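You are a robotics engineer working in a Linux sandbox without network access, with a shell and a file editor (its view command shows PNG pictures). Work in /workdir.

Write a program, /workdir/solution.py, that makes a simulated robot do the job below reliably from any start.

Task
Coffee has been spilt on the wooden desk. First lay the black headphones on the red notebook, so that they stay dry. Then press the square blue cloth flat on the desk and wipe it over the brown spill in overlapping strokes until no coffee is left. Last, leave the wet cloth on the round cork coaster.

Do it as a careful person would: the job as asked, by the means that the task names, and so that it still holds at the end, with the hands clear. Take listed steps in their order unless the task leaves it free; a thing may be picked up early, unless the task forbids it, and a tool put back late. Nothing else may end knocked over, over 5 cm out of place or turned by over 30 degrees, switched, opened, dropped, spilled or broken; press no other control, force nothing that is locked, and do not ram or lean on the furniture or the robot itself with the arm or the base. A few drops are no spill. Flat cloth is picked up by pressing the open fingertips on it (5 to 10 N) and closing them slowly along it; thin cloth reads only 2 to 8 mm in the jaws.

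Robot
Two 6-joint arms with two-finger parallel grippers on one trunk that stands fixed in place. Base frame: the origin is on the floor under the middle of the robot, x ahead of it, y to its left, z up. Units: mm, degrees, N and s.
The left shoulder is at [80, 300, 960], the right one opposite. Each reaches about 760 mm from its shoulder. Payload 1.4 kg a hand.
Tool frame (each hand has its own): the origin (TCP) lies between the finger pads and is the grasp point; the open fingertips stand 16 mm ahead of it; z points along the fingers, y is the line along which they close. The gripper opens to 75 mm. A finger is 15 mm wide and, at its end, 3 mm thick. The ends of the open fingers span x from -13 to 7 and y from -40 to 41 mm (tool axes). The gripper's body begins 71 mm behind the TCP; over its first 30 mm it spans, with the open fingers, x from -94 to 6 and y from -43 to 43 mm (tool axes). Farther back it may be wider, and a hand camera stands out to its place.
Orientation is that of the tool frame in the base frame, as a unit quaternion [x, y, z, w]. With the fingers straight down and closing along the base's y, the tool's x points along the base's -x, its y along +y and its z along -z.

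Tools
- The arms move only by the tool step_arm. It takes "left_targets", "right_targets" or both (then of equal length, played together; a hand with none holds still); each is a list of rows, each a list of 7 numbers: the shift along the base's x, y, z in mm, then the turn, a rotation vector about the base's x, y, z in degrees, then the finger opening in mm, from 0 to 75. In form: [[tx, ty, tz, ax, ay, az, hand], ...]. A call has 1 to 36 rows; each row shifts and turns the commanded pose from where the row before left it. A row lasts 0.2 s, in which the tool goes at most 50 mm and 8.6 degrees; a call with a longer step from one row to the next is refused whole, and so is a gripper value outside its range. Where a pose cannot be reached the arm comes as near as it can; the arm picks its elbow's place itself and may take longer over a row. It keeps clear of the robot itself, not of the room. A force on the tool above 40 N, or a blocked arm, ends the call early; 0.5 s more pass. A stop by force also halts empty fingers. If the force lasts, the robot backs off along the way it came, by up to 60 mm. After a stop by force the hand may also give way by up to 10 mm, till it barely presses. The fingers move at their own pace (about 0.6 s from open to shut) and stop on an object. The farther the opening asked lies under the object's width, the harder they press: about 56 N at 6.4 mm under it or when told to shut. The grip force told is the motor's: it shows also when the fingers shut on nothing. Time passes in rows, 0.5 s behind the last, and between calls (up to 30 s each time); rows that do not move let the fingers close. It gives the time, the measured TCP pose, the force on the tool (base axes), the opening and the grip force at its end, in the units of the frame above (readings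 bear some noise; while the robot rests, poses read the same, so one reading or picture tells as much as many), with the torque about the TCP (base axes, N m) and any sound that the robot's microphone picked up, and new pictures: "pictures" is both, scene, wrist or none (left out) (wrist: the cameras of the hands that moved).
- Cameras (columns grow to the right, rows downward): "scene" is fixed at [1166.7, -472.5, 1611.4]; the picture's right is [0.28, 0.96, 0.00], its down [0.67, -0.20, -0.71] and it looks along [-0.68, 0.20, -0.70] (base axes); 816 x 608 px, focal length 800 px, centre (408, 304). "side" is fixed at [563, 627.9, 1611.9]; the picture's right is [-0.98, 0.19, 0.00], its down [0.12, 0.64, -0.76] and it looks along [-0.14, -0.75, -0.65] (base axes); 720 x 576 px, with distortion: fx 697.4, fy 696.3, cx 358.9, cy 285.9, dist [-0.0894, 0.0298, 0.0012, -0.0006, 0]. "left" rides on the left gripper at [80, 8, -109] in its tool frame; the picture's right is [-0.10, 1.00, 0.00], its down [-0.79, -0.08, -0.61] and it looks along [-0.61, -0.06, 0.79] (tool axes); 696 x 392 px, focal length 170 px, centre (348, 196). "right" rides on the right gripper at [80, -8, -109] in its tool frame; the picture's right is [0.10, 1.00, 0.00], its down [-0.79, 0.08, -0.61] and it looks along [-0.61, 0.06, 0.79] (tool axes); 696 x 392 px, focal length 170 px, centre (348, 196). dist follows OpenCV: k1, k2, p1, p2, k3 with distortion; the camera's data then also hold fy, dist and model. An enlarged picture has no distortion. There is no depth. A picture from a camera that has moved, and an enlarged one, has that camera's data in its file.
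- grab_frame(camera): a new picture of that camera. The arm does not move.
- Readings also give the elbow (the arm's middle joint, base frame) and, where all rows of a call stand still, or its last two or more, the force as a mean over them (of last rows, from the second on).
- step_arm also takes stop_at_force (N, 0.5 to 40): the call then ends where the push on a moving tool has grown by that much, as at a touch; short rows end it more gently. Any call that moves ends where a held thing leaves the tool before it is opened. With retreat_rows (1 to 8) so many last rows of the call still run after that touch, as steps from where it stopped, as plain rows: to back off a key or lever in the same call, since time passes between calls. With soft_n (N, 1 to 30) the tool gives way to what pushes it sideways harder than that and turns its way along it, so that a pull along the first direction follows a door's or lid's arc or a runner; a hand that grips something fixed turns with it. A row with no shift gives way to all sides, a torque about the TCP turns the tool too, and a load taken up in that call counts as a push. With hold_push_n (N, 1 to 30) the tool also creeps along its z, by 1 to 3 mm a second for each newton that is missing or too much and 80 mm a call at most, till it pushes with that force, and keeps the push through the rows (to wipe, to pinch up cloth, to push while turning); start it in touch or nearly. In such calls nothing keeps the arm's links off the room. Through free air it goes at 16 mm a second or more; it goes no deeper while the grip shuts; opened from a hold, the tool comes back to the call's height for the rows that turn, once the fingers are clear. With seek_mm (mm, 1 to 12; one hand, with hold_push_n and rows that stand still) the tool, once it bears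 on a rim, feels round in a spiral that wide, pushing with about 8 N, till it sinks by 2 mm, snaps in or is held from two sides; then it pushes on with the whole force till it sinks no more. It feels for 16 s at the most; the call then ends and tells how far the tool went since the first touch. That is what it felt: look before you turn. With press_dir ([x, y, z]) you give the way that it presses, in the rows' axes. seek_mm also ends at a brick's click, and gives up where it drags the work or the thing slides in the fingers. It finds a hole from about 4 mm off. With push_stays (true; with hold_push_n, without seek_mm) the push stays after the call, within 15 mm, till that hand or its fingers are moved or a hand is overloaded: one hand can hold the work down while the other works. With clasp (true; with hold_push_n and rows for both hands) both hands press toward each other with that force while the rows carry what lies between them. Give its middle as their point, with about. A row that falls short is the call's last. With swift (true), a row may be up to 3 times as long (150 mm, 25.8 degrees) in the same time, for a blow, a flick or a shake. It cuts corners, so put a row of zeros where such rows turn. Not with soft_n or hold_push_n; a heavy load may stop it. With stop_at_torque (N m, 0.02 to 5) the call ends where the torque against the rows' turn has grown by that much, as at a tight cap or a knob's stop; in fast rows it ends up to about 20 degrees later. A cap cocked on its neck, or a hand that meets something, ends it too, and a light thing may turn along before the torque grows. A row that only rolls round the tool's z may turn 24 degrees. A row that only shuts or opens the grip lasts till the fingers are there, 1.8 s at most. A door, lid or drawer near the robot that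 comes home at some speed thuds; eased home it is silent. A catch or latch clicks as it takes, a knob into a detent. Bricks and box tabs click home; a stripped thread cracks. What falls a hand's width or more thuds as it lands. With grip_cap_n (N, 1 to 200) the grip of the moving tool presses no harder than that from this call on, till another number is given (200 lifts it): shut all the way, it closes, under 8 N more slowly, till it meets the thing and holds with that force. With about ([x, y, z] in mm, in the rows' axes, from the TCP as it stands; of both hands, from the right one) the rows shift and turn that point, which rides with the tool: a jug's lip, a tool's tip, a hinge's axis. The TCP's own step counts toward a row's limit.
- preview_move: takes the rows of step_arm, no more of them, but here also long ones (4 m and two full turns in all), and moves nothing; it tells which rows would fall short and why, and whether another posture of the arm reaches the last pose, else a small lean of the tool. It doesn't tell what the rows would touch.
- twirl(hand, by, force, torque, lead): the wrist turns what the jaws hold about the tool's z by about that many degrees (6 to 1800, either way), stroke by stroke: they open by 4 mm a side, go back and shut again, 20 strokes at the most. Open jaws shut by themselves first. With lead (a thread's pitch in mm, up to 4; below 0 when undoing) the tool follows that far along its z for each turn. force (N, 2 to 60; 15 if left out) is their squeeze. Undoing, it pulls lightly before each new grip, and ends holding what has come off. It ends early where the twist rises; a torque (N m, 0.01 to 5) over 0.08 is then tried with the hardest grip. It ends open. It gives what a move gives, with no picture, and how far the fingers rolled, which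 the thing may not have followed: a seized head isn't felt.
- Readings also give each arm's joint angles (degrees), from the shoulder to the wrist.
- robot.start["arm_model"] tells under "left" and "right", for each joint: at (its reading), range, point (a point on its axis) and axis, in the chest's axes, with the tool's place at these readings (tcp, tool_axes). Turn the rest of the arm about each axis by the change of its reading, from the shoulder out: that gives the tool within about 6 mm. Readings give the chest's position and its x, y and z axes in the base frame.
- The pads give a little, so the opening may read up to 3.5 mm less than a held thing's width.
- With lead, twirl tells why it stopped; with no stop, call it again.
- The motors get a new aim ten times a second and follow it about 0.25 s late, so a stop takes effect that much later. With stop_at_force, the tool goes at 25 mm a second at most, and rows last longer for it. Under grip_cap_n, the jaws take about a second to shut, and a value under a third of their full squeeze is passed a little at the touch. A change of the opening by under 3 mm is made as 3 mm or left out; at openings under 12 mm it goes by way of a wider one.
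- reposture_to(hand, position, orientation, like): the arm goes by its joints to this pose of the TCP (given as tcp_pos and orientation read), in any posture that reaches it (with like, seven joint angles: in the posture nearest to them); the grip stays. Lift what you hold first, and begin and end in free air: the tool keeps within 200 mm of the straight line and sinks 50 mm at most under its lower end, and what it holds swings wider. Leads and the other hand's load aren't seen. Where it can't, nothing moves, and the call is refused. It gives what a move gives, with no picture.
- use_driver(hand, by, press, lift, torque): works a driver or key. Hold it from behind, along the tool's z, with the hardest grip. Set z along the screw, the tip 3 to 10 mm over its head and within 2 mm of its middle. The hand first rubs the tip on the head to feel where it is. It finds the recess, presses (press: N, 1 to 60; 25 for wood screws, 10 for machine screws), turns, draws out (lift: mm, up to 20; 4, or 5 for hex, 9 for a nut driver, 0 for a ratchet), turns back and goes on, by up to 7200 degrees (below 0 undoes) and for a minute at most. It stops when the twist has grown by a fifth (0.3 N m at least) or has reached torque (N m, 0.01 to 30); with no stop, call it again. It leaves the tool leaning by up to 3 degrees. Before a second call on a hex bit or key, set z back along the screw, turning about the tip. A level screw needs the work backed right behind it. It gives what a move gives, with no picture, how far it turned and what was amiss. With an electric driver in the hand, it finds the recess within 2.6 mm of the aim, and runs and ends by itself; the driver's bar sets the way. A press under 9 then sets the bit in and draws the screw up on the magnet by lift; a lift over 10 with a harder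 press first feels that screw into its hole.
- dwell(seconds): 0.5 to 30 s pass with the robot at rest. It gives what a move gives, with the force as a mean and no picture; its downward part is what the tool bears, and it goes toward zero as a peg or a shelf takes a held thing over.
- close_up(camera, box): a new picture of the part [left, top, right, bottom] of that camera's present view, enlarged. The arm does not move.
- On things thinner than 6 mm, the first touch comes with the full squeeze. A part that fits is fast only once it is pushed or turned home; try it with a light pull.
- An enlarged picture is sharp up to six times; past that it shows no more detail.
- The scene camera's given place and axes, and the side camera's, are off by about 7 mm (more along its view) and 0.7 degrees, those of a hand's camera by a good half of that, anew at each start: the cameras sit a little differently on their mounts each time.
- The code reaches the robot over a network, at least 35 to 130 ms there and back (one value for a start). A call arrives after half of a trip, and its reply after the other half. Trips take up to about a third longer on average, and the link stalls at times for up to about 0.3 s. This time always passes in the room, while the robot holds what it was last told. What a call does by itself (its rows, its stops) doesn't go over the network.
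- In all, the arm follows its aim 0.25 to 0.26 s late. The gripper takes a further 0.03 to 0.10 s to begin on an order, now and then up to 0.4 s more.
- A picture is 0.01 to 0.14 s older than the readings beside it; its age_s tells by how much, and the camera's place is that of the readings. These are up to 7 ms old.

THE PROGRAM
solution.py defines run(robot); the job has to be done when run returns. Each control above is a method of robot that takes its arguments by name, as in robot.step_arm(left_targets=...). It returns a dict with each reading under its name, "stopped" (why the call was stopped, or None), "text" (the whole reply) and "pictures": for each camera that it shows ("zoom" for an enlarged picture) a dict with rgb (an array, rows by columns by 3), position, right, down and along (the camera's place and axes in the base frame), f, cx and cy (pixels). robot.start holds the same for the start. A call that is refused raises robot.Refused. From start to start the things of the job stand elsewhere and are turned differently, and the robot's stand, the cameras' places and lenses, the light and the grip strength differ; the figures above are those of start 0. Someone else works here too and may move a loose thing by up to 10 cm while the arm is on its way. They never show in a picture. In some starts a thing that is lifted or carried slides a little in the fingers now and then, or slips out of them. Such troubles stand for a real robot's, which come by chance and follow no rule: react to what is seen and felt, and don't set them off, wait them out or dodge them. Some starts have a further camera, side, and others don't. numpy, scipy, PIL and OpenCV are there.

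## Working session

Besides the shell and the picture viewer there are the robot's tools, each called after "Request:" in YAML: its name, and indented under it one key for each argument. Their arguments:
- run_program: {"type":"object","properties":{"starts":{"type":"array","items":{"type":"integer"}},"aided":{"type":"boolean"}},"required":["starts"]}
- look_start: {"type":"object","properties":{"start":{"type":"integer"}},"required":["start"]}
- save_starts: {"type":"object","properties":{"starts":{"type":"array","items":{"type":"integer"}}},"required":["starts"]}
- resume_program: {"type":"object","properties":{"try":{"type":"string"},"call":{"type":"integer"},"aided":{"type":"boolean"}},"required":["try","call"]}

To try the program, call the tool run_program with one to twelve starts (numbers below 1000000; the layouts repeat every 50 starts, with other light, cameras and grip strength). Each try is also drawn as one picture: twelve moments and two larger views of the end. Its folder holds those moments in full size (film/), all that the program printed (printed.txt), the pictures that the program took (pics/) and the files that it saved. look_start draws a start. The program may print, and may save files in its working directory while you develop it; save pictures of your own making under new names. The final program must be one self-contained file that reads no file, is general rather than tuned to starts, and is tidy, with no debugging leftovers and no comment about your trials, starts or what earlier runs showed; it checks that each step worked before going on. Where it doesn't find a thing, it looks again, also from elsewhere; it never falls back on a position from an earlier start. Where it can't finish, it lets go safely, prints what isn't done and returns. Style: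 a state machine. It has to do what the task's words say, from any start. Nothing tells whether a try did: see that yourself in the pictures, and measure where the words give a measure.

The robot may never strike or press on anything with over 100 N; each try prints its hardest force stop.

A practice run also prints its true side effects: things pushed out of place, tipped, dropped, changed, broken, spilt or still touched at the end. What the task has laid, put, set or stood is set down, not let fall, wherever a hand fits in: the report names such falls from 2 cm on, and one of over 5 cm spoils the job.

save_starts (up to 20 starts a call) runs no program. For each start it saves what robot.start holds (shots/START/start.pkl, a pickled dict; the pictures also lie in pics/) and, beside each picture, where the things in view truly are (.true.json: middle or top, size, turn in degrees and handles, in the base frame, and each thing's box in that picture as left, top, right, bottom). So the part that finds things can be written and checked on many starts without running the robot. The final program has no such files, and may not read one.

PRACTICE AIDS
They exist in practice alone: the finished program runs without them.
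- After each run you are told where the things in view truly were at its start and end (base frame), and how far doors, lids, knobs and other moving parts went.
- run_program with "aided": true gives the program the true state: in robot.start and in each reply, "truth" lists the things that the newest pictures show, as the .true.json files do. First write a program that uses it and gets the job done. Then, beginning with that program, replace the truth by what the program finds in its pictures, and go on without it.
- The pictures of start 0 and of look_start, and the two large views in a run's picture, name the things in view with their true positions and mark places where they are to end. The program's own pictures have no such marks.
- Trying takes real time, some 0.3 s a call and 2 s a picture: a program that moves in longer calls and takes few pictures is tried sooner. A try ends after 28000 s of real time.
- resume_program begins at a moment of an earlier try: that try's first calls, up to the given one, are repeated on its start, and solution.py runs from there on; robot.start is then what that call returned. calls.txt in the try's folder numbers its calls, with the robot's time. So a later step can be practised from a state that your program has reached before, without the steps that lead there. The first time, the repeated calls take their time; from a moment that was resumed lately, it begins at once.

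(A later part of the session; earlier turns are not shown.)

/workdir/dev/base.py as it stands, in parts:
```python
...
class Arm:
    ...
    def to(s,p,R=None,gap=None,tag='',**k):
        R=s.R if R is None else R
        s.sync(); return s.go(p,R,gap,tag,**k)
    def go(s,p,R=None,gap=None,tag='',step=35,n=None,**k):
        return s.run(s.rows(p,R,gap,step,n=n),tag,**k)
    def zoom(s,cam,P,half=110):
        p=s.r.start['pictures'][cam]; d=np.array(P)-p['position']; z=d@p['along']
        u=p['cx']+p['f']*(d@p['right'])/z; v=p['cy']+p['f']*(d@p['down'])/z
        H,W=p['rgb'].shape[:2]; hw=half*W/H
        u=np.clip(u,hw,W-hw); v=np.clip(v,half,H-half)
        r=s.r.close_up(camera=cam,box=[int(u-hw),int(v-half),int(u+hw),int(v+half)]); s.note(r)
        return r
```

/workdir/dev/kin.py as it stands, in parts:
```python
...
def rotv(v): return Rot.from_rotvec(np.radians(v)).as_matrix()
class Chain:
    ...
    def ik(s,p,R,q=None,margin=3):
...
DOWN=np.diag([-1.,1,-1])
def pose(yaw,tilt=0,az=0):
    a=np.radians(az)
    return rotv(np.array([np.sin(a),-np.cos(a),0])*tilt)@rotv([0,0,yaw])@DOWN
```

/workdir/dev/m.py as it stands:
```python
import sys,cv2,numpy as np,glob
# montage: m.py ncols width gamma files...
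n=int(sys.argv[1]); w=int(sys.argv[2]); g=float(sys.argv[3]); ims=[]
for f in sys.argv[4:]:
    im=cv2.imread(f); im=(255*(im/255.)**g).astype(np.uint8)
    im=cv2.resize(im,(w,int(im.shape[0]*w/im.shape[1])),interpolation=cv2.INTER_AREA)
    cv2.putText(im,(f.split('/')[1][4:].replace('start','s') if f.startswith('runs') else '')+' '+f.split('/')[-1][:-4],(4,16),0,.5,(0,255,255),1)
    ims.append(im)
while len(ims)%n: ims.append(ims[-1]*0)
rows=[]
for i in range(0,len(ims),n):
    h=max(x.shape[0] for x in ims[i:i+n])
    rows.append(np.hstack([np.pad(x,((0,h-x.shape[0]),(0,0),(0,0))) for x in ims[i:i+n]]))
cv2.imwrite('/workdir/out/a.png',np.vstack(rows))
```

Request:
run_program:
  starts: [21,27,13]
  aided: true

```text
start 21: the program ran to its end; ended at 33 s after 16 calls; force stops 0; side effects: none; picture: runs/005_start21/film.png
truly, at the start (base frame, mm): headphones middle [721.0, -445.0, 862.0], turned -90.0 degrees; notebook middle [714.0, -150.0, 826.0], turned -94.0 degrees; cleaning cloth middle [423.0, 98.0, 821.0], its own corners [[313.0, 198.0, 821.0], [326.0, -9.0, 821.0], [525.0, 1.0, 821.0], [512.0, 208.0, 822.0]], 100% lying open; coaster middle [380.0, -588.0, 823.0], turned -138.0 degrees; usb stick middle [586.0, 215.0, 824.0], turned -78.0 degrees; usb stick middle [581.0, 170.0, 824.0], turned -90.0 degrees; memory card middle [585.0, 100.0, 825.0], turned -96.0 degrees; memory card middle [585.0, 60.0, 825.0], turned -89.0 degrees; card tray middle [585.0, 60.0, 825.0], turned -90.0 degrees; pen middle [655.0, 150.0, 825.0], turned -83.0 degrees; spare windscreen middle [705.0, 260.0, 868.0], turned -90.0 degrees; memory card middle [585.0, 20.0, 825.0], turned -82.0 degrees
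truly, at the end (base frame, mm): headphones middle [714.0, -156.0, 875.0], turned -97.0 degrees; notebook middle [714.0, -150.0, 826.0], turned -94.0 degrees; cleaning cloth middle [423.0, 98.0, 821.0], its own corners [[313.0, 198.0, 821.0], [326.0, -9.0, 821.0], [525.0, 1.0, 821.0], [512.0, 208.0, 822.0]], 100% lying open; coaster middle [380.0, -588.0, 823.0], turned -138.0 degrees; memory card middle [585.0, 20.0, 825.0], turned -82.0 degrees; memory card middle [585.0, 60.0, 825.0], turned -89.0 degrees; card tray middle [585.0, 60.0, 825.0], turned -90.0 degrees; memory card middle [585.0, 100.0, 825.0], turned -96.0 degrees; rechargeable cell middle [725.0, 102.0, 831.0], turned -90.0 degrees; rechargeable cell middle [725.0, 132.0, 831.0], turned -90.0 degrees; usb stick middle [586.0, 215.0, 824.0], turned -78.0 degrees; pen middle [655.0, 150.0, 825.0], turned -83.0 degrees; usb stick middle [581.0, 170.0, 824.0], turned -90.0 degrees; cell tray middle [725.0, 145.0, 827.0], turned -90.0 degrees; rechargeable cell middle [725.0, 162.0, 831.0], turned -90.0 degrees; rechargeable cell middle [725.0, 192.0, 831.0], turned -90.0 degrees
truly, parts that move: ctrl key slides from 0 (shut) to 2 (open) mm: -0 at the start, -0 to -0 on the way, -0 at the end; shift key slides from 0 (shut) to 2 (open) mm: -0 at the start, -0 to -0 on the way, -0 at the end; caps key slides from 0 (shut) to 2 (open) mm: -0 at the start, -0 to -0 on the way, -0 at the end; tab key slides from 0 (shut) to 2 (open) mm: -0 at the start, -0 to -0 on the way, -0 at the end; fn key slides from 0 (shut) to 2 (open) mm: -0 at the start, -0 to -0 on the way, -0 at the end; tick key slides from 0 (shut) to 2 (open) mm: -0 at the start, -0 to -0 on the way, -0 at the end; esc key slides from 0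 (shut) to 2 (open) mm: -0 at the start, -0 to -0 on the way, -0 at the end; letter a key slides from 0 (shut) to 2 (open) mm: -0 at the start, -0 to -0 on the way, -0 at the end
5, -0.04] gap=75.0 gf=0.1 stop=None
down       t=5.2 cmd=[ 625. -445.  858.] err=[-1.9 -1.3 -0.8] rot=[ 0.1  0.  -0.1] F=[-6.6, 2.3, -0.2] M=[0.01, 0.06, -0.03] gap=75.0 gf=0.0 stop=None
close      t=8.2 cmd=[ 625. -445.  858.] err=[-4.9 -1.7 -3.5] rot=[0.1 1.  0.2] F=[3.0, -0.6, 1.7] M=[0.09, 0.31, 0.01] gap=8.8 gf=58.6 stop=None
    hp [712.0, -442.0, 889.0] -87.0 16 [818.0, 960.0]
lift       t=9.6 cmd=[ 625. -445.  883.] err=[ -9.9   0.8 -16. ] rot=[0.7 3.2 0.2] F=[-10.2, 1.5, -4.7] M=[-0.06, 0.24, -0.01] gap=8.8 gf=58.1 stop=None
    hp [708.0, -441.0, 897.0] -87.0 14 [831.0, 964.0]
tilt 16
carry      t=13.1 cmd=[ 602. -176.  886.] err=[  0.8 -11.2   0. ] rot=[-0.6 -0.  -1.5] F=[-17.0, -6.7, -5.5] M=[-0.01, 0.22, -0.06] gap=8.8 gf=57.6 stop=None
    hp [695.0, -169.0, 917.0] -76.0 15 [848.0, 986.0]
lower      t=15.1 cmd=[ 602. -176.  856.] err=[ 3.5 -3.4 11.3] rot=[-0.6 -0.9 -0.7] F=[12.1, 2.7, 3.1] M=[-0.07, 0.4, -0.1] gap=8.8 gf=58.1 stop=None
    hp [697.0, -161.0, 900.0] -75.0 15 [830.0, 970.0]
open       t=17.4 cmd=[ 602. -176.  856.] err=[11.9  3.  13.3] rot=[ 0.3 -3.4  0. ] F=[1.5, 0.0, 1.0] M=[-0.06, 0.26, -0.11] gap=12.9 gf=31.3 stop=None
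    hp [714.0, -162.0, 879.0] -89.0 3 [832.0, 926.0]
open       t=19.2 cmd=[ 602. -176.  856.] err=[12.1  5.1 12.7] rot=[ 0.6 -3.4  0.2] F=[-4.4, -1.5, -0.2] M=[0.04, 0.06, -0.06] gap=14.3 gf=8.9 stop=None
    hp [713.0, -157.0, 875.0] -95.0 2 [830.0, 920.0]
open       t=21.2 cmd=[ 602. -176.  856.] err=[11.8  4.2 12.6] rot=[ 0.5 -3.4  0. ] F=[-4.4, -1.7, -0.6] M=[-0.02, 0.0, 0.03] gap=18.3 gf=0.1 stop=None
    hp [714.0, -157.0, 875.0] -96.0 3 [827.0, 923.0]
open       t=23.5 cmd=[ 602. -176.  856.] err=[12.1  3.5 12.6] rot=[ 0.5 -3.4  0. ] F=[0.1, 0.3, 0.5] M=[0.0, 0.0, 0.01] gap=22.4 gf=0.0 stop=None
    hp [714.0, -156.0, 875.0] -97.0 3 [827.0, 923.0]
open       t=24.5 cmd=[ 602. -176.  856.] err=[12.2  3.4 13. ] rot=[ 0.5 -3.4 -0.1] F=[6.8, 2.1, 0.9] M=[-0.02, 0.04, -0.02] gap=27.8 gf=0.1 stop=None
    hp [714.0, -156.0, 875.0] -97.0 3 [827.0, 923.0]
open       t=25.6 cmd=[ 602. -176.  856.] err=[12.2  3.4 13. ] rot=[ 0.5 -3.4 -0.1] F=[7.1, 2.5, 0.3] M=[-0.03, 0.07, -0.01] gap=39.6 gf=0.0 stop=None
    hp [714.0, -156.0, 875.0] -97.0 3 [827.0, 923.0]
up         t=27.2 cmd=[ 595. -177.  936.] err=[1.2 3.  1.5] rot=[ 0.3 -1.   0.9] F=[-8.0, -3.3, -2.9] M=[-0.01, -0.07, -0.03] gap=59.7 gf=0.0 stop=None
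    hp [714.0, -156.0, 875.0] -97.0 3 [827.0, 923.0]
    hp [714.0, -156.0, 875.0] -97.0 3 [827.0, 923.0]

start 27: the program ran to its end; ended at 31 s after 16 calls; force stops 0; side effects: none; picture: runs/005_start27/film.png
truly, at the start (base frame, mm): headphones middle [721.0, -445.0, 862.0], turned -90.0 degrees; notebook middle [666.0, -144.0, 826.0], turned -177.0 degrees; cleaning cloth middle [423.0, 98.0, 821.0], its own corners [[313.0, 198.0, 821.0], [326.0, -9.0, 821.0], [525.0, 2.0, 821.0], [512.0, 208.0, 822.0]], 100% lying open; coaster middle [438.0, -563.0, 823.0], turned -64.0 degrees; usb stick middle [585.0, 215.0, 824.0], turned -78.0 degrees; usb stick middle [581.0, 170.0, 824.0], turned -90.0 degrees; memory card middle [585.0, 100.0, 825.0], turned -96.0 degrees; memory card middle [585.0, 60.0, 825.0], turned -89.0 degrees; card tray middle [585.0, 60.0, 825.0], turned -90.0 degrees; pen middle [655.0, 150.0, 825.0], turned -83.0 degrees; spare windscreen middle [705.0, 260.0, 868.0], turned -90.0 degrees; memory card middle [585.0, 20.0, 825.0], turned -82.0 degrees
truly, at the end (base frame, mm): headphones middle [659.0, -152.0, 875.0], turned -88.0 degrees; notebook middle [666.0, -144.0, 826.0], turned -177.0 degrees; cleaning cloth middle [423.0, 98.0, 821.0], its own corners [[313.0, 198.0, 821.0], [326.0, -9.0, 821.0], [525.0, 2.0, 821.0], [512.0, 208.0, 822.0]], 100% lying open; coaster middle [438.0, -563.0, 823.0], turned -64.0 degrees; memory card middle [585.0, 20.0, 825.0], turned -82.0 degrees; memory card middle [585.0, 60.0, 825.0], turned -89.0 degrees; card tray middle [585.0, 60.0, 825.0], turned -90.0 degrees; memory card middle [585.0, 100.0, 825.0], turned -96.0 degrees; rechargeable cell middle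 [725.0, 102.0, 831.0], turned -90.0 degrees; usb stick middle [585.0, 215.0, 824.0], turned -78.0 degrees; pen middle [655.0, 150.0, 825.0], turned -83.0 degrees; usb stick middle [581.0, 170.0, 824.0], turned -90.0 degrees; rechargeable cell middle [725.0, 132.0, 831.0], turned -90.0 degrees; cell tray middle [725.0, 145.0, 827.0], turned -90.0 degrees; rechargeable cell middle [725.0, 162.0, 831.0], turned -90.0 degrees; rechargeable cell middle [725.0, 192.0, 831.0], turned -90.0 degrees
truly, parts that move: ctrl key slides from 0 (shut) to 2 (open) mm: -0 at the start, -0 to -0 on the way, -0 at the end; shift key slides from 0 (shut) to 2 (open) mm: -0 at the start, -0 to -0 on the way, -0 at the end; caps key slides from 0 (shut) to 2 (open) mm: -0 at the start, -0 to -0 on the way, -0 at the end; fn key slides from 0 (shut) to 2 (open) mm: -0 at the start, -0 to -0 on the way, -0 at the end; tab key slides from 0 (shut) to 2 (open) mm: -0 at the start, -0 to -0 on the way, -0 at the end; tick key slides from 0 (shut) to 2 (open) mm: -0 at the start, -0 to -0 on the way, -0 at the end; esc key slides from 0 (shut) to 2 (open) mm: -0 at the start, -0 to -0 on the way, -0 at the end; letter a key slides from 0 (shut) to 2 (open) mm: -0 at the start, -0 to -0 on the way, -0 at the end
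 M=[0.03, 0.04, -0.04] gap=74.9 gf=0.1 stop=None
down       t=5.2 cmd=[ 625. -445.  858.] err=[-0.2  1.1 -0.4] rot=[ 0.1  0.4 -0.1] F=[-5.4, 1.4, -0.6] M=[-0.01, 0.08, -0.04] gap=74.9 gf=0.1 stop=None
close      t=8.1 cmd=[ 625. -445.  858.] err=[-3.1  2.  -6.8] rot=[0.3 1.7 0.3] F=[2.7, -0.7, 0.6] M=[0.12, 0.29, 0.02] gap=9.4 gf=57.2 stop=None
    hp [713.0, -439.0, 888.0] -88.0 16 [816.0, 960.0]
lift       t=9.7 cmd=[ 625. -445.  883.] err=[ -9.7   2.3 -21.8] rot=[0.8 3.4 0.2] F=[-1.5, 0.4, -4.7] M=[-0.03, 0.23, -0.02] gap=9.4 gf=57.2 stop=None
    hp [707.0, -438.0, 893.0] -88.0 14 [825.0, 962.0]
tilt 6
carry      t=13.1 cmd=[ 555. -173.  886.] err=[  4.9 -13.1  15.9] rot=[-0.9 -1.9 -1.3] F=[-0.3, -0.4, -2.7] M=[0.0, 0.26, -0.13] gap=9.4 gf=57.2 stop=None
    hp [653.0, -165.0, 925.0] -75.0 7 [870.0, 980.0]
lower      t=15.7 cmd=[ 555. -173.  856.] err=[ 0.5 -0.   4.5] rot=[-0.3 -0.1 -0.3] F=[-7.5, -3.6, -2.8] M=[-0.13, 0.19, -0.1] gap=9.4 gf=56.8 stop=None
    hp [649.0, -151.0, 881.0] -74.0 5 [830.0, 933.0]
open       t=17.0 cmd=[ 555. -173.  856.] err=[1.6 2.7 2.7] rot=[ 0.2 -0.3 -0.1] F=[-8.3, -4.4, -3.1] M=[-0.1, 0.2, -0.15] gap=12.1 gf=11.7 stop=None
    hp [650.0, -145.0, 880.0] -75.0 3 [832.0, 929.0]
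open       t=18.0 cmd=[ 555. -173.  856.] err=[2.3 3.7 2.6] rot=[ 0.3 -0.4  0.1] F=[-4.4, -2.8, -0.9] M=[0.03, 0.16, -0.14] gap=14.8 gf=4.0 stop=None
    hp [652.0, -150.0, 875.0] -78.0 0 [832.0, 917.0]
open       t=19.5 cmd=[ 555. -173.  856.] err=[3.7 4.2 3.9] rot=[ 0.4 -0.8  0.3] F=[-3.5, -1.6, -1.5] M=[0.01, 0.07, -0.08] gap=18.3 gf=1.6 stop=None
    hp [654.0, -150.0, 875.0] -79.0 3 [828.0, 923.0]
open       t=20.4 cmd=[ 555. -173.  856.] err=[8.8 7.5 4.9] rot=[ 0.8 -2.1  0.4] F=[5.4, 1.3, 2.1] M=[-0.04, 0.08, -0.02] gap=21.1 gf=0.2 stop=None
    hp [659.0, -153.0, 876.0] -85.0 3 [827.0, 924.0]
open       t=21.8 cmd=[ 555. -173.  856.] err=[7.9 6.9 5. ] rot=[ 0.7 -1.8  0.4] F=[-5.4, -2.0, -1.5] M=[0.01, 0.0, 0.02] gap=27.7 gf=0.2 stop=None
    hp [659.0, -152.0, 875.0] -88.0 3 [827.0, 923.0]
open       t=23.4 cmd=[ 555. -173.  856.] err=[8.1 6.4 5.1] rot=[ 0.7 -1.8  0.3] F=[0.6, 0.2, -0.2] M=[-0.01, 0.03, 0.06] gap=39.8 gf=0.2 stop=None
    hp [659.0, -152.0, 875.0] -88.0 3 [827.0, 923.0]
up         t=25.0 cmd=[ 556. -168.  931.] err=[ 6.1  1.4 -0.2] rot=[ 0.8 -2.1  0.7] F=[-4.1, -2.0, -0.1] M=[0.01, -0.06, -0.01] gap=59.7 gf=0.0 stop=None
    hp [659.0, -152.0, 875.0] -88.0 3 [827.0, 923.0]
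    hp [659.0, -152.0, 875.0] -88.0 3 [827.0, 923.0]

start 13: the program ran to its end; ended at 23 s after 12 calls; force stops 0; side effects: cloth is still touched; picture: runs/005_start13/film.png
truly, at the start (base frame, mm): headphones middle [671.0, -395.0, 862.0], turned -90.0 degrees; notebook middle [662.0, -114.0, 826.0], turned -81.0 degrees; cleaning cloth middle [373.0, 148.0, 821.0], its own corners [[263.0, 248.0, 821.0], [276.0, 41.0, 821.0], [475.0, 51.0, 821.0], [462.0, 258.0, 822.0]], 100% lying open; coaster middle [302.0, -407.0, 823.0], turned -72.0 degrees; usb stick middle [536.0, 265.0, 824.0], turned -78.0 degrees; usb stick middle [531.0, 220.0, 824.0], turned -90.0 degrees; memory card middle [535.0, 150.0, 825.0], turned -96.0 degrees; memory card middle [535.0, 110.0, 825.0], turned -89.0 degrees; card tray middle [535.0, 110.0, 825.0], turned -90.0 degrees; pen middle [605.0, 200.0, 825.0], turned -83.0 degrees; memory card middle [535.0, 70.0, 825.0], turned -82.0 degrees; spare windscreen middle [655.0, 310.0, 868.0], turned -90.0 degrees; rechargeable cell middle [675.0, 242.0, 831.0], turned -90.0 degrees; rechargeable cell middle [675.0, 212.0, 831.0], turned -90.0 degrees; rechargeable cell middle [675.0, 182.0, 831.0], turned -90.0 degrees; cell tray middle [675.0, 195.0, 827.0], turned -90.0 degrees
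truly, at the end (base frame, mm): headphones middle [671.0, -395.0, 862.0], turned -90.0 degrees; notebook middle [662.0, -114.0, 826.0], turned -81.0 degrees; cleaning cloth middle [394.0, 32.0, 826.0], its own corners [[409.0, 171.0, 821.0], [273.0, 21.0, 821.0], [356.0, -58.0, 827.0], [493.0, -9.0, 822.0]], 70% lying open; coaster middle [302.0, -407.0, 823.0], turned -72.0 degrees; memory card middle [535.0, 70.0, 825.0], turned -82.0 degrees; memory card middle [535.0, 110.0, 825.0], turned -89.0 degrees; card tray middle [535.0, 110.0, 825.0], turned -90.0 degrees; memory card middle [535.0, 150.0, 825.0], turned -96.0 degrees; usb stick middle [531.0, 220.0, 824.0], turned -90.0 degrees; usb stick middle [536.0, 265.0, 824.0], turned -78.0 degrees; pen middle [605.0, 200.0, 825.0], turned -83.0 degrees; rechargeable cell middle [675.0, 152.0, 831.0], turned -90.0 degrees; rechargeable cell middle [675.0, 182.0, 831.0], turned -90.0 degrees; cell tray middle [675.0, 195.0, 827.0], turned -90.0 degrees; rechargeable cell middle [675.0, 212.0, 831.0], turned -90.0 degrees; rechargeable cell middle [675.0, 242.0, 831.0], turned -90.0 degrees
tilt 14
via        t=2.3 cmd=[ 300. -100.  950.] err=[-2.  -1.   2.5] rot=[ 0.2  0.3 -0.2] F=[-5.6, -5.0, -2.9] M=[0.01, -0.02, 0.01] gap=75.0 gf=0.1 stop=None
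above      t=4.6 cmd=[373. 118. 856.] err=[ 6.2 -1.1  5.5] rot=[ 0.5 -0.5 -0.5] F=[-7.3, -11.5, -0.8] M=[0.06, -0.05, -0.02] gap=75.0 gf=0.0 stop=None
near       t=5.8 cmd=[373. 118. 839.] err=[-0.8  2.1 -1.3] rot=[ 0.2 -0.2  0.3] F=[1.5, 1.2, 2.1] M=[-0.05, 0.03, -0.03] gap=75.0 gf=0.0 stop=None
press      t=7.6 cmd=[373. 118. 839.] err=[-0.9  1.6 -2. ] rot=[ 0.3 -0.3  0.3] F=[6.0, 8.2, 6.6] M=[0.08, 0.18, 0.0] gap=74.8 gf=0.1 stop=None
slide      t=10.1 cmd=[345.  10. 837.] err=[19.4 27.   3.9] rot=[ 6.3 -4.9  0.7] F=[3.2, 4.2, 9.3] M=[-0.22, -0.16, 0.13] gap=74.8 gf=0.0 stop=None
    cloth [361.0, 63.0, 821.0] 822.0 1.0 [[335, 209, 821], [219, 37, 820], [383, -76, 821], [499, 95, 822]]
stroke     t=15.3 cmd=[345.  40. 837.] err=[-23.2 -42.6   0.2] rot=[-2.7  0.8  0.5] F=[-4.9, -8.6, 6.3] M=[-0.23, -0.19, 0.03] gap=75.0 gf=0.1 stop=None
    cloth [310.0, -10.0, 824.0] 854.0 0.82 [[278, 128, 821], [217, -58, 782], [292, -118, 822], [441, 13, 822]]
stroke     t=21.1 cmd=[395.  40. 837.] err=[-1.3 -4.6 -7.6] rot=[-3.7  1.5  0.6] F=[0.0, -4.2, 7.7] M=[-0.34, 0.04, 0.05] gap=75.0 gf=0.0 stop=None
    cloth [391.0, 31.0, 825.0] 847.0 0.72 [[408, 172, 821], [269, 21, 821], [357, -66, 827], [493, -8, 822]]
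stroke     t=22.3 cmd=[430.  40. 837.] err=[-26.3  -4.3  -4.5] rot=[-1.5  2.2  0.3] F=[-2.2, 0.0, 4.7] M=[-0.2, -0.01, -0.07] gap=75.0 gf=0.0 stop=None
    cloth [394.0, 32.0, 826.0] 847.0 0.7 [[409, 171, 821], [273, 21, 821], [356, -58, 827], [493, -9, 822]]
```

```bash
cd /workdir; R=runs/005_start13/pics; cat runs/005_start13/calls.txt | cut -c1-250; python3 dev/m.py 4 480 0.8 $(ls $R/*_scene.png | sed -n '2,5p') $(ls $R/*_right.png | sed -n '2,5p') $R/*zoom.png
```

```text
1 0.2 s close_up
2 2.3 s step_arm
3 4.6 s step_arm
4 5.8 s step_arm
5 7.6 s step_arm
6 10.1 s step_arm
7 15.3 s step_arm
8 15.5 s close_up
9 21.1 s step_arm
10 21.3 s close_up
11 22.3 s step_arm
12 22.5 s close_up
```

View /workdir/out/a.png

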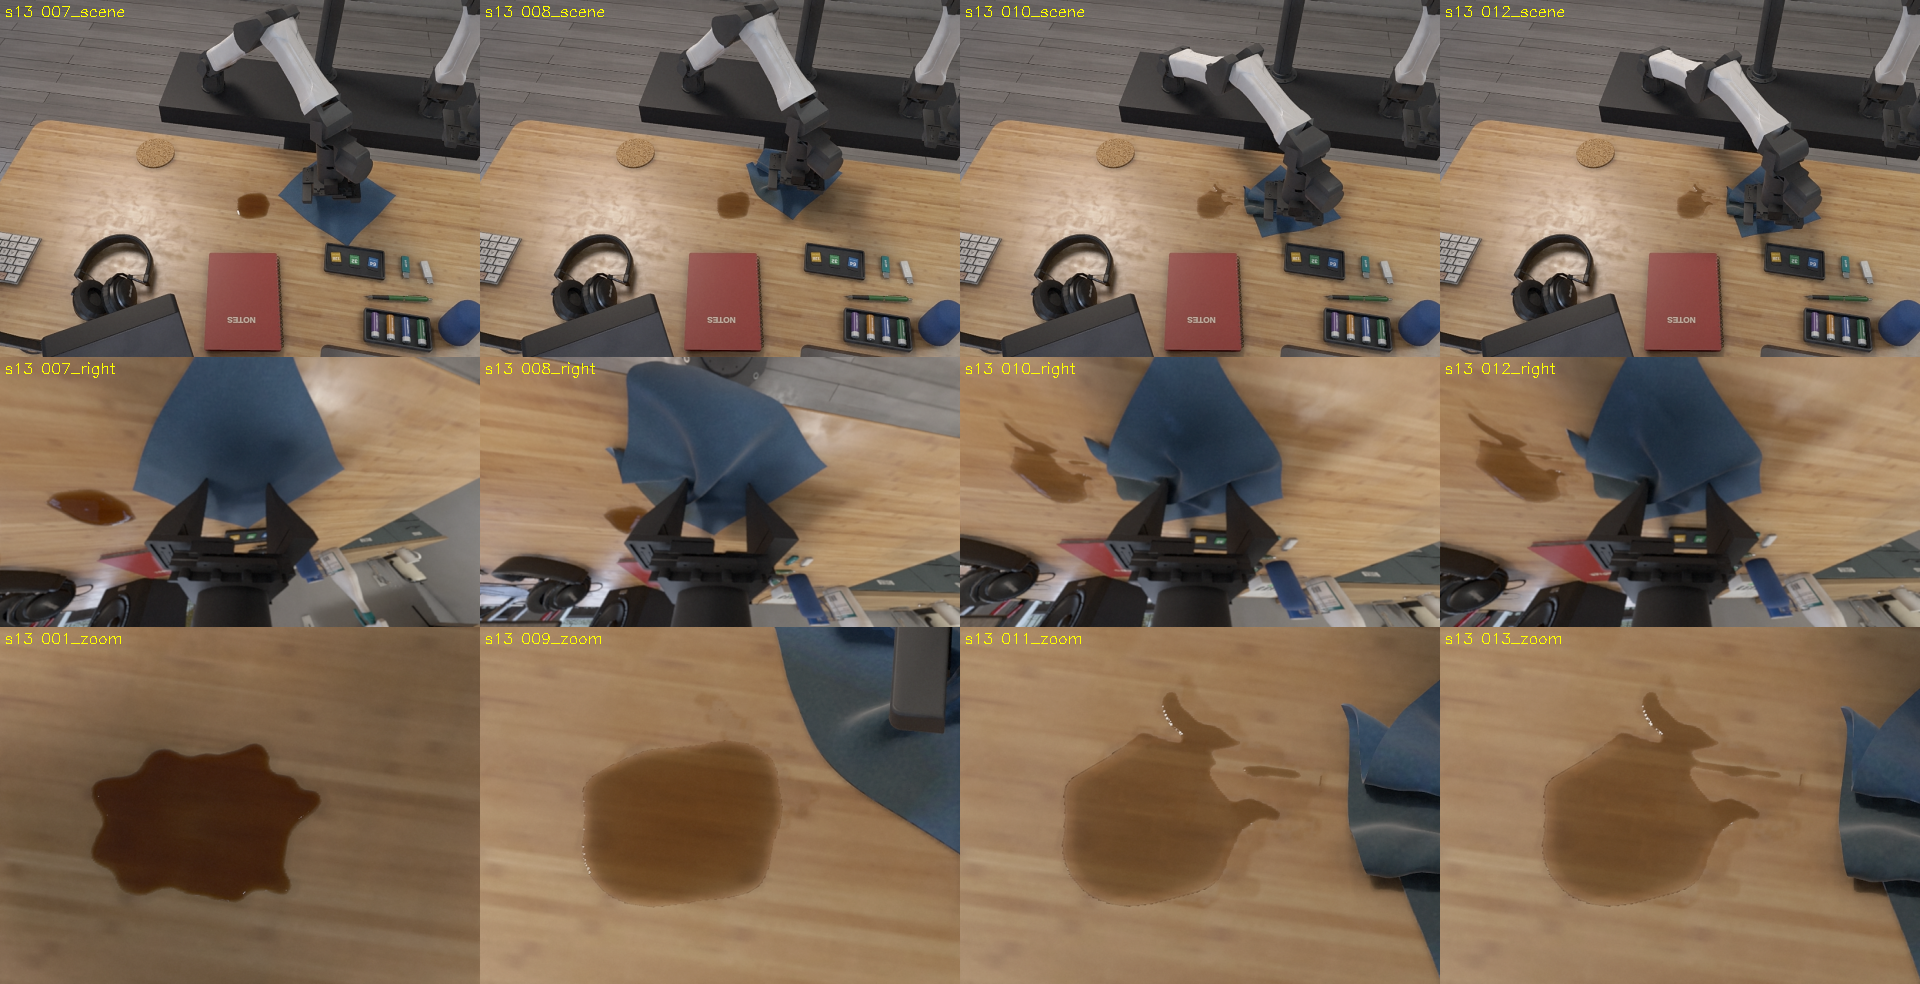

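```bash
cd /workdir/dev; cat > e4.py <<'E'
def cl(T):
    c=T.get('cleaning cloth'); print('    cloth',c['centre'],c.get('top_z'),c.get('lies_open'),np.array(c['own_corners']).astype(int).tolist())
def find_spill(robot,c):
    p=robot.start['pictures']['scene']
    X,Y=np.meshgrid(np.arange(c[0]-40,c[0]+130,2.),np.arange(c[1]-360,c[1]-190,2.),indexing='ij')
    d=np.stack([X,Y,0*X+820],-1)-p['position']; z=d@p['along']
    im=cv2.remap(p['rgb'],(p['cx']+p['f']*(d@p['right'])/z).astype('f4'),(p['cy']+p['f']*(d@p['down'])/z).astype('f4'),1).astype(float)+4
    m=(im[...,2]/im[...,0]<0.3)&(im[...,2]<0.8*im[...,1])
    return np.array([np.median(X[m]),np.median(Y[m]),820])
def tilted(a,p,yaw):
    for t in range(0,60,2):
        R=rotv([0,0,yaw])@rotv([0,-t,0])@DOWN
        q,e=a.ch.ik(np.array(p,float),R)
        if e<1 and q[2]>36: return R,t
def run(robot):
    a=Arm(robot,'right'); T=a.truth
    nb=int(T['notebook']['centre'][0])
    op,off,push,v={662:(50,40,5,8),646:(75,0,5,8),602:(0,30,5,8),603:(40,40,3,8),620:(50,40,5,16),640:(75,30,8,8)}[nb]
    c=np.array(T['cleaning cloth']['centre']); sp=find_spill(robot,c); print('spill',sp,op,off,push,v)
    g=np.r_[c[:2]+[off,-20],836]
    R,t=tilted(a,g+[0,0,20],90); print('tilt',t)
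    a.to([300,-100,950],pose(60),tag='via',gap=op or 75)
    a.to(g+[0,0,20],R,tag='above')
    a.to(g+[0,0,3],R,tag='near',step=10)
    P=dict(press_dir=[0,0,-1])
    a.go(a.p,n=6,tag='press',hold_push_n=7,**P)
    if op: a.go(a.p,gap=0,n=10,tag='pinch',hold_push_n=7,pictures='both',**P)
    cl(T)
    z=a.p[2]
    a.go([g[0],sp[1]+130,z],pose(90),step=12,tag='slide',hold_push_n=push,**P)
    a.go([sp[0],sp[1]-10,z],step=v,tag='onto',hold_push_n=push,pictures='both',**P); cl(T)
    a.go(a.p,n=15,tag='soak',hold_push_n=push,**P)
    a.go([sp[0],sp[1]+170,z],step=v,tag='off',hold_push_n=push,pictures='both',**P); cl(T)
    a.zoom('scene',sp,55)
    for k in range(2):
        a.go([sp[0],sp[1]+50,z],step=v*1.5,tag='back',hold_push_n=push,**P)
        rows=[]
        for dx,dy in [(-25,50),(-25,-60),(0,-60),(0,60),(25,60),(25,-60),(0,-60)]:
            rows+=a.rows([sp[0]+dx,sp[1]+dy,z],step=v)
        a.run(rows,tag='strokes',hold_push_n=push,**P); cl(T)
        a.go([sp[0],sp[1]+170,z],step=v,tag='off',hold_push_n=push,pictures='both',**P); cl(T)
        a.zoom('scene',sp,55)
E
cat kin.py base.py e4.py > ../solution.py
```

```text
(no output)
```

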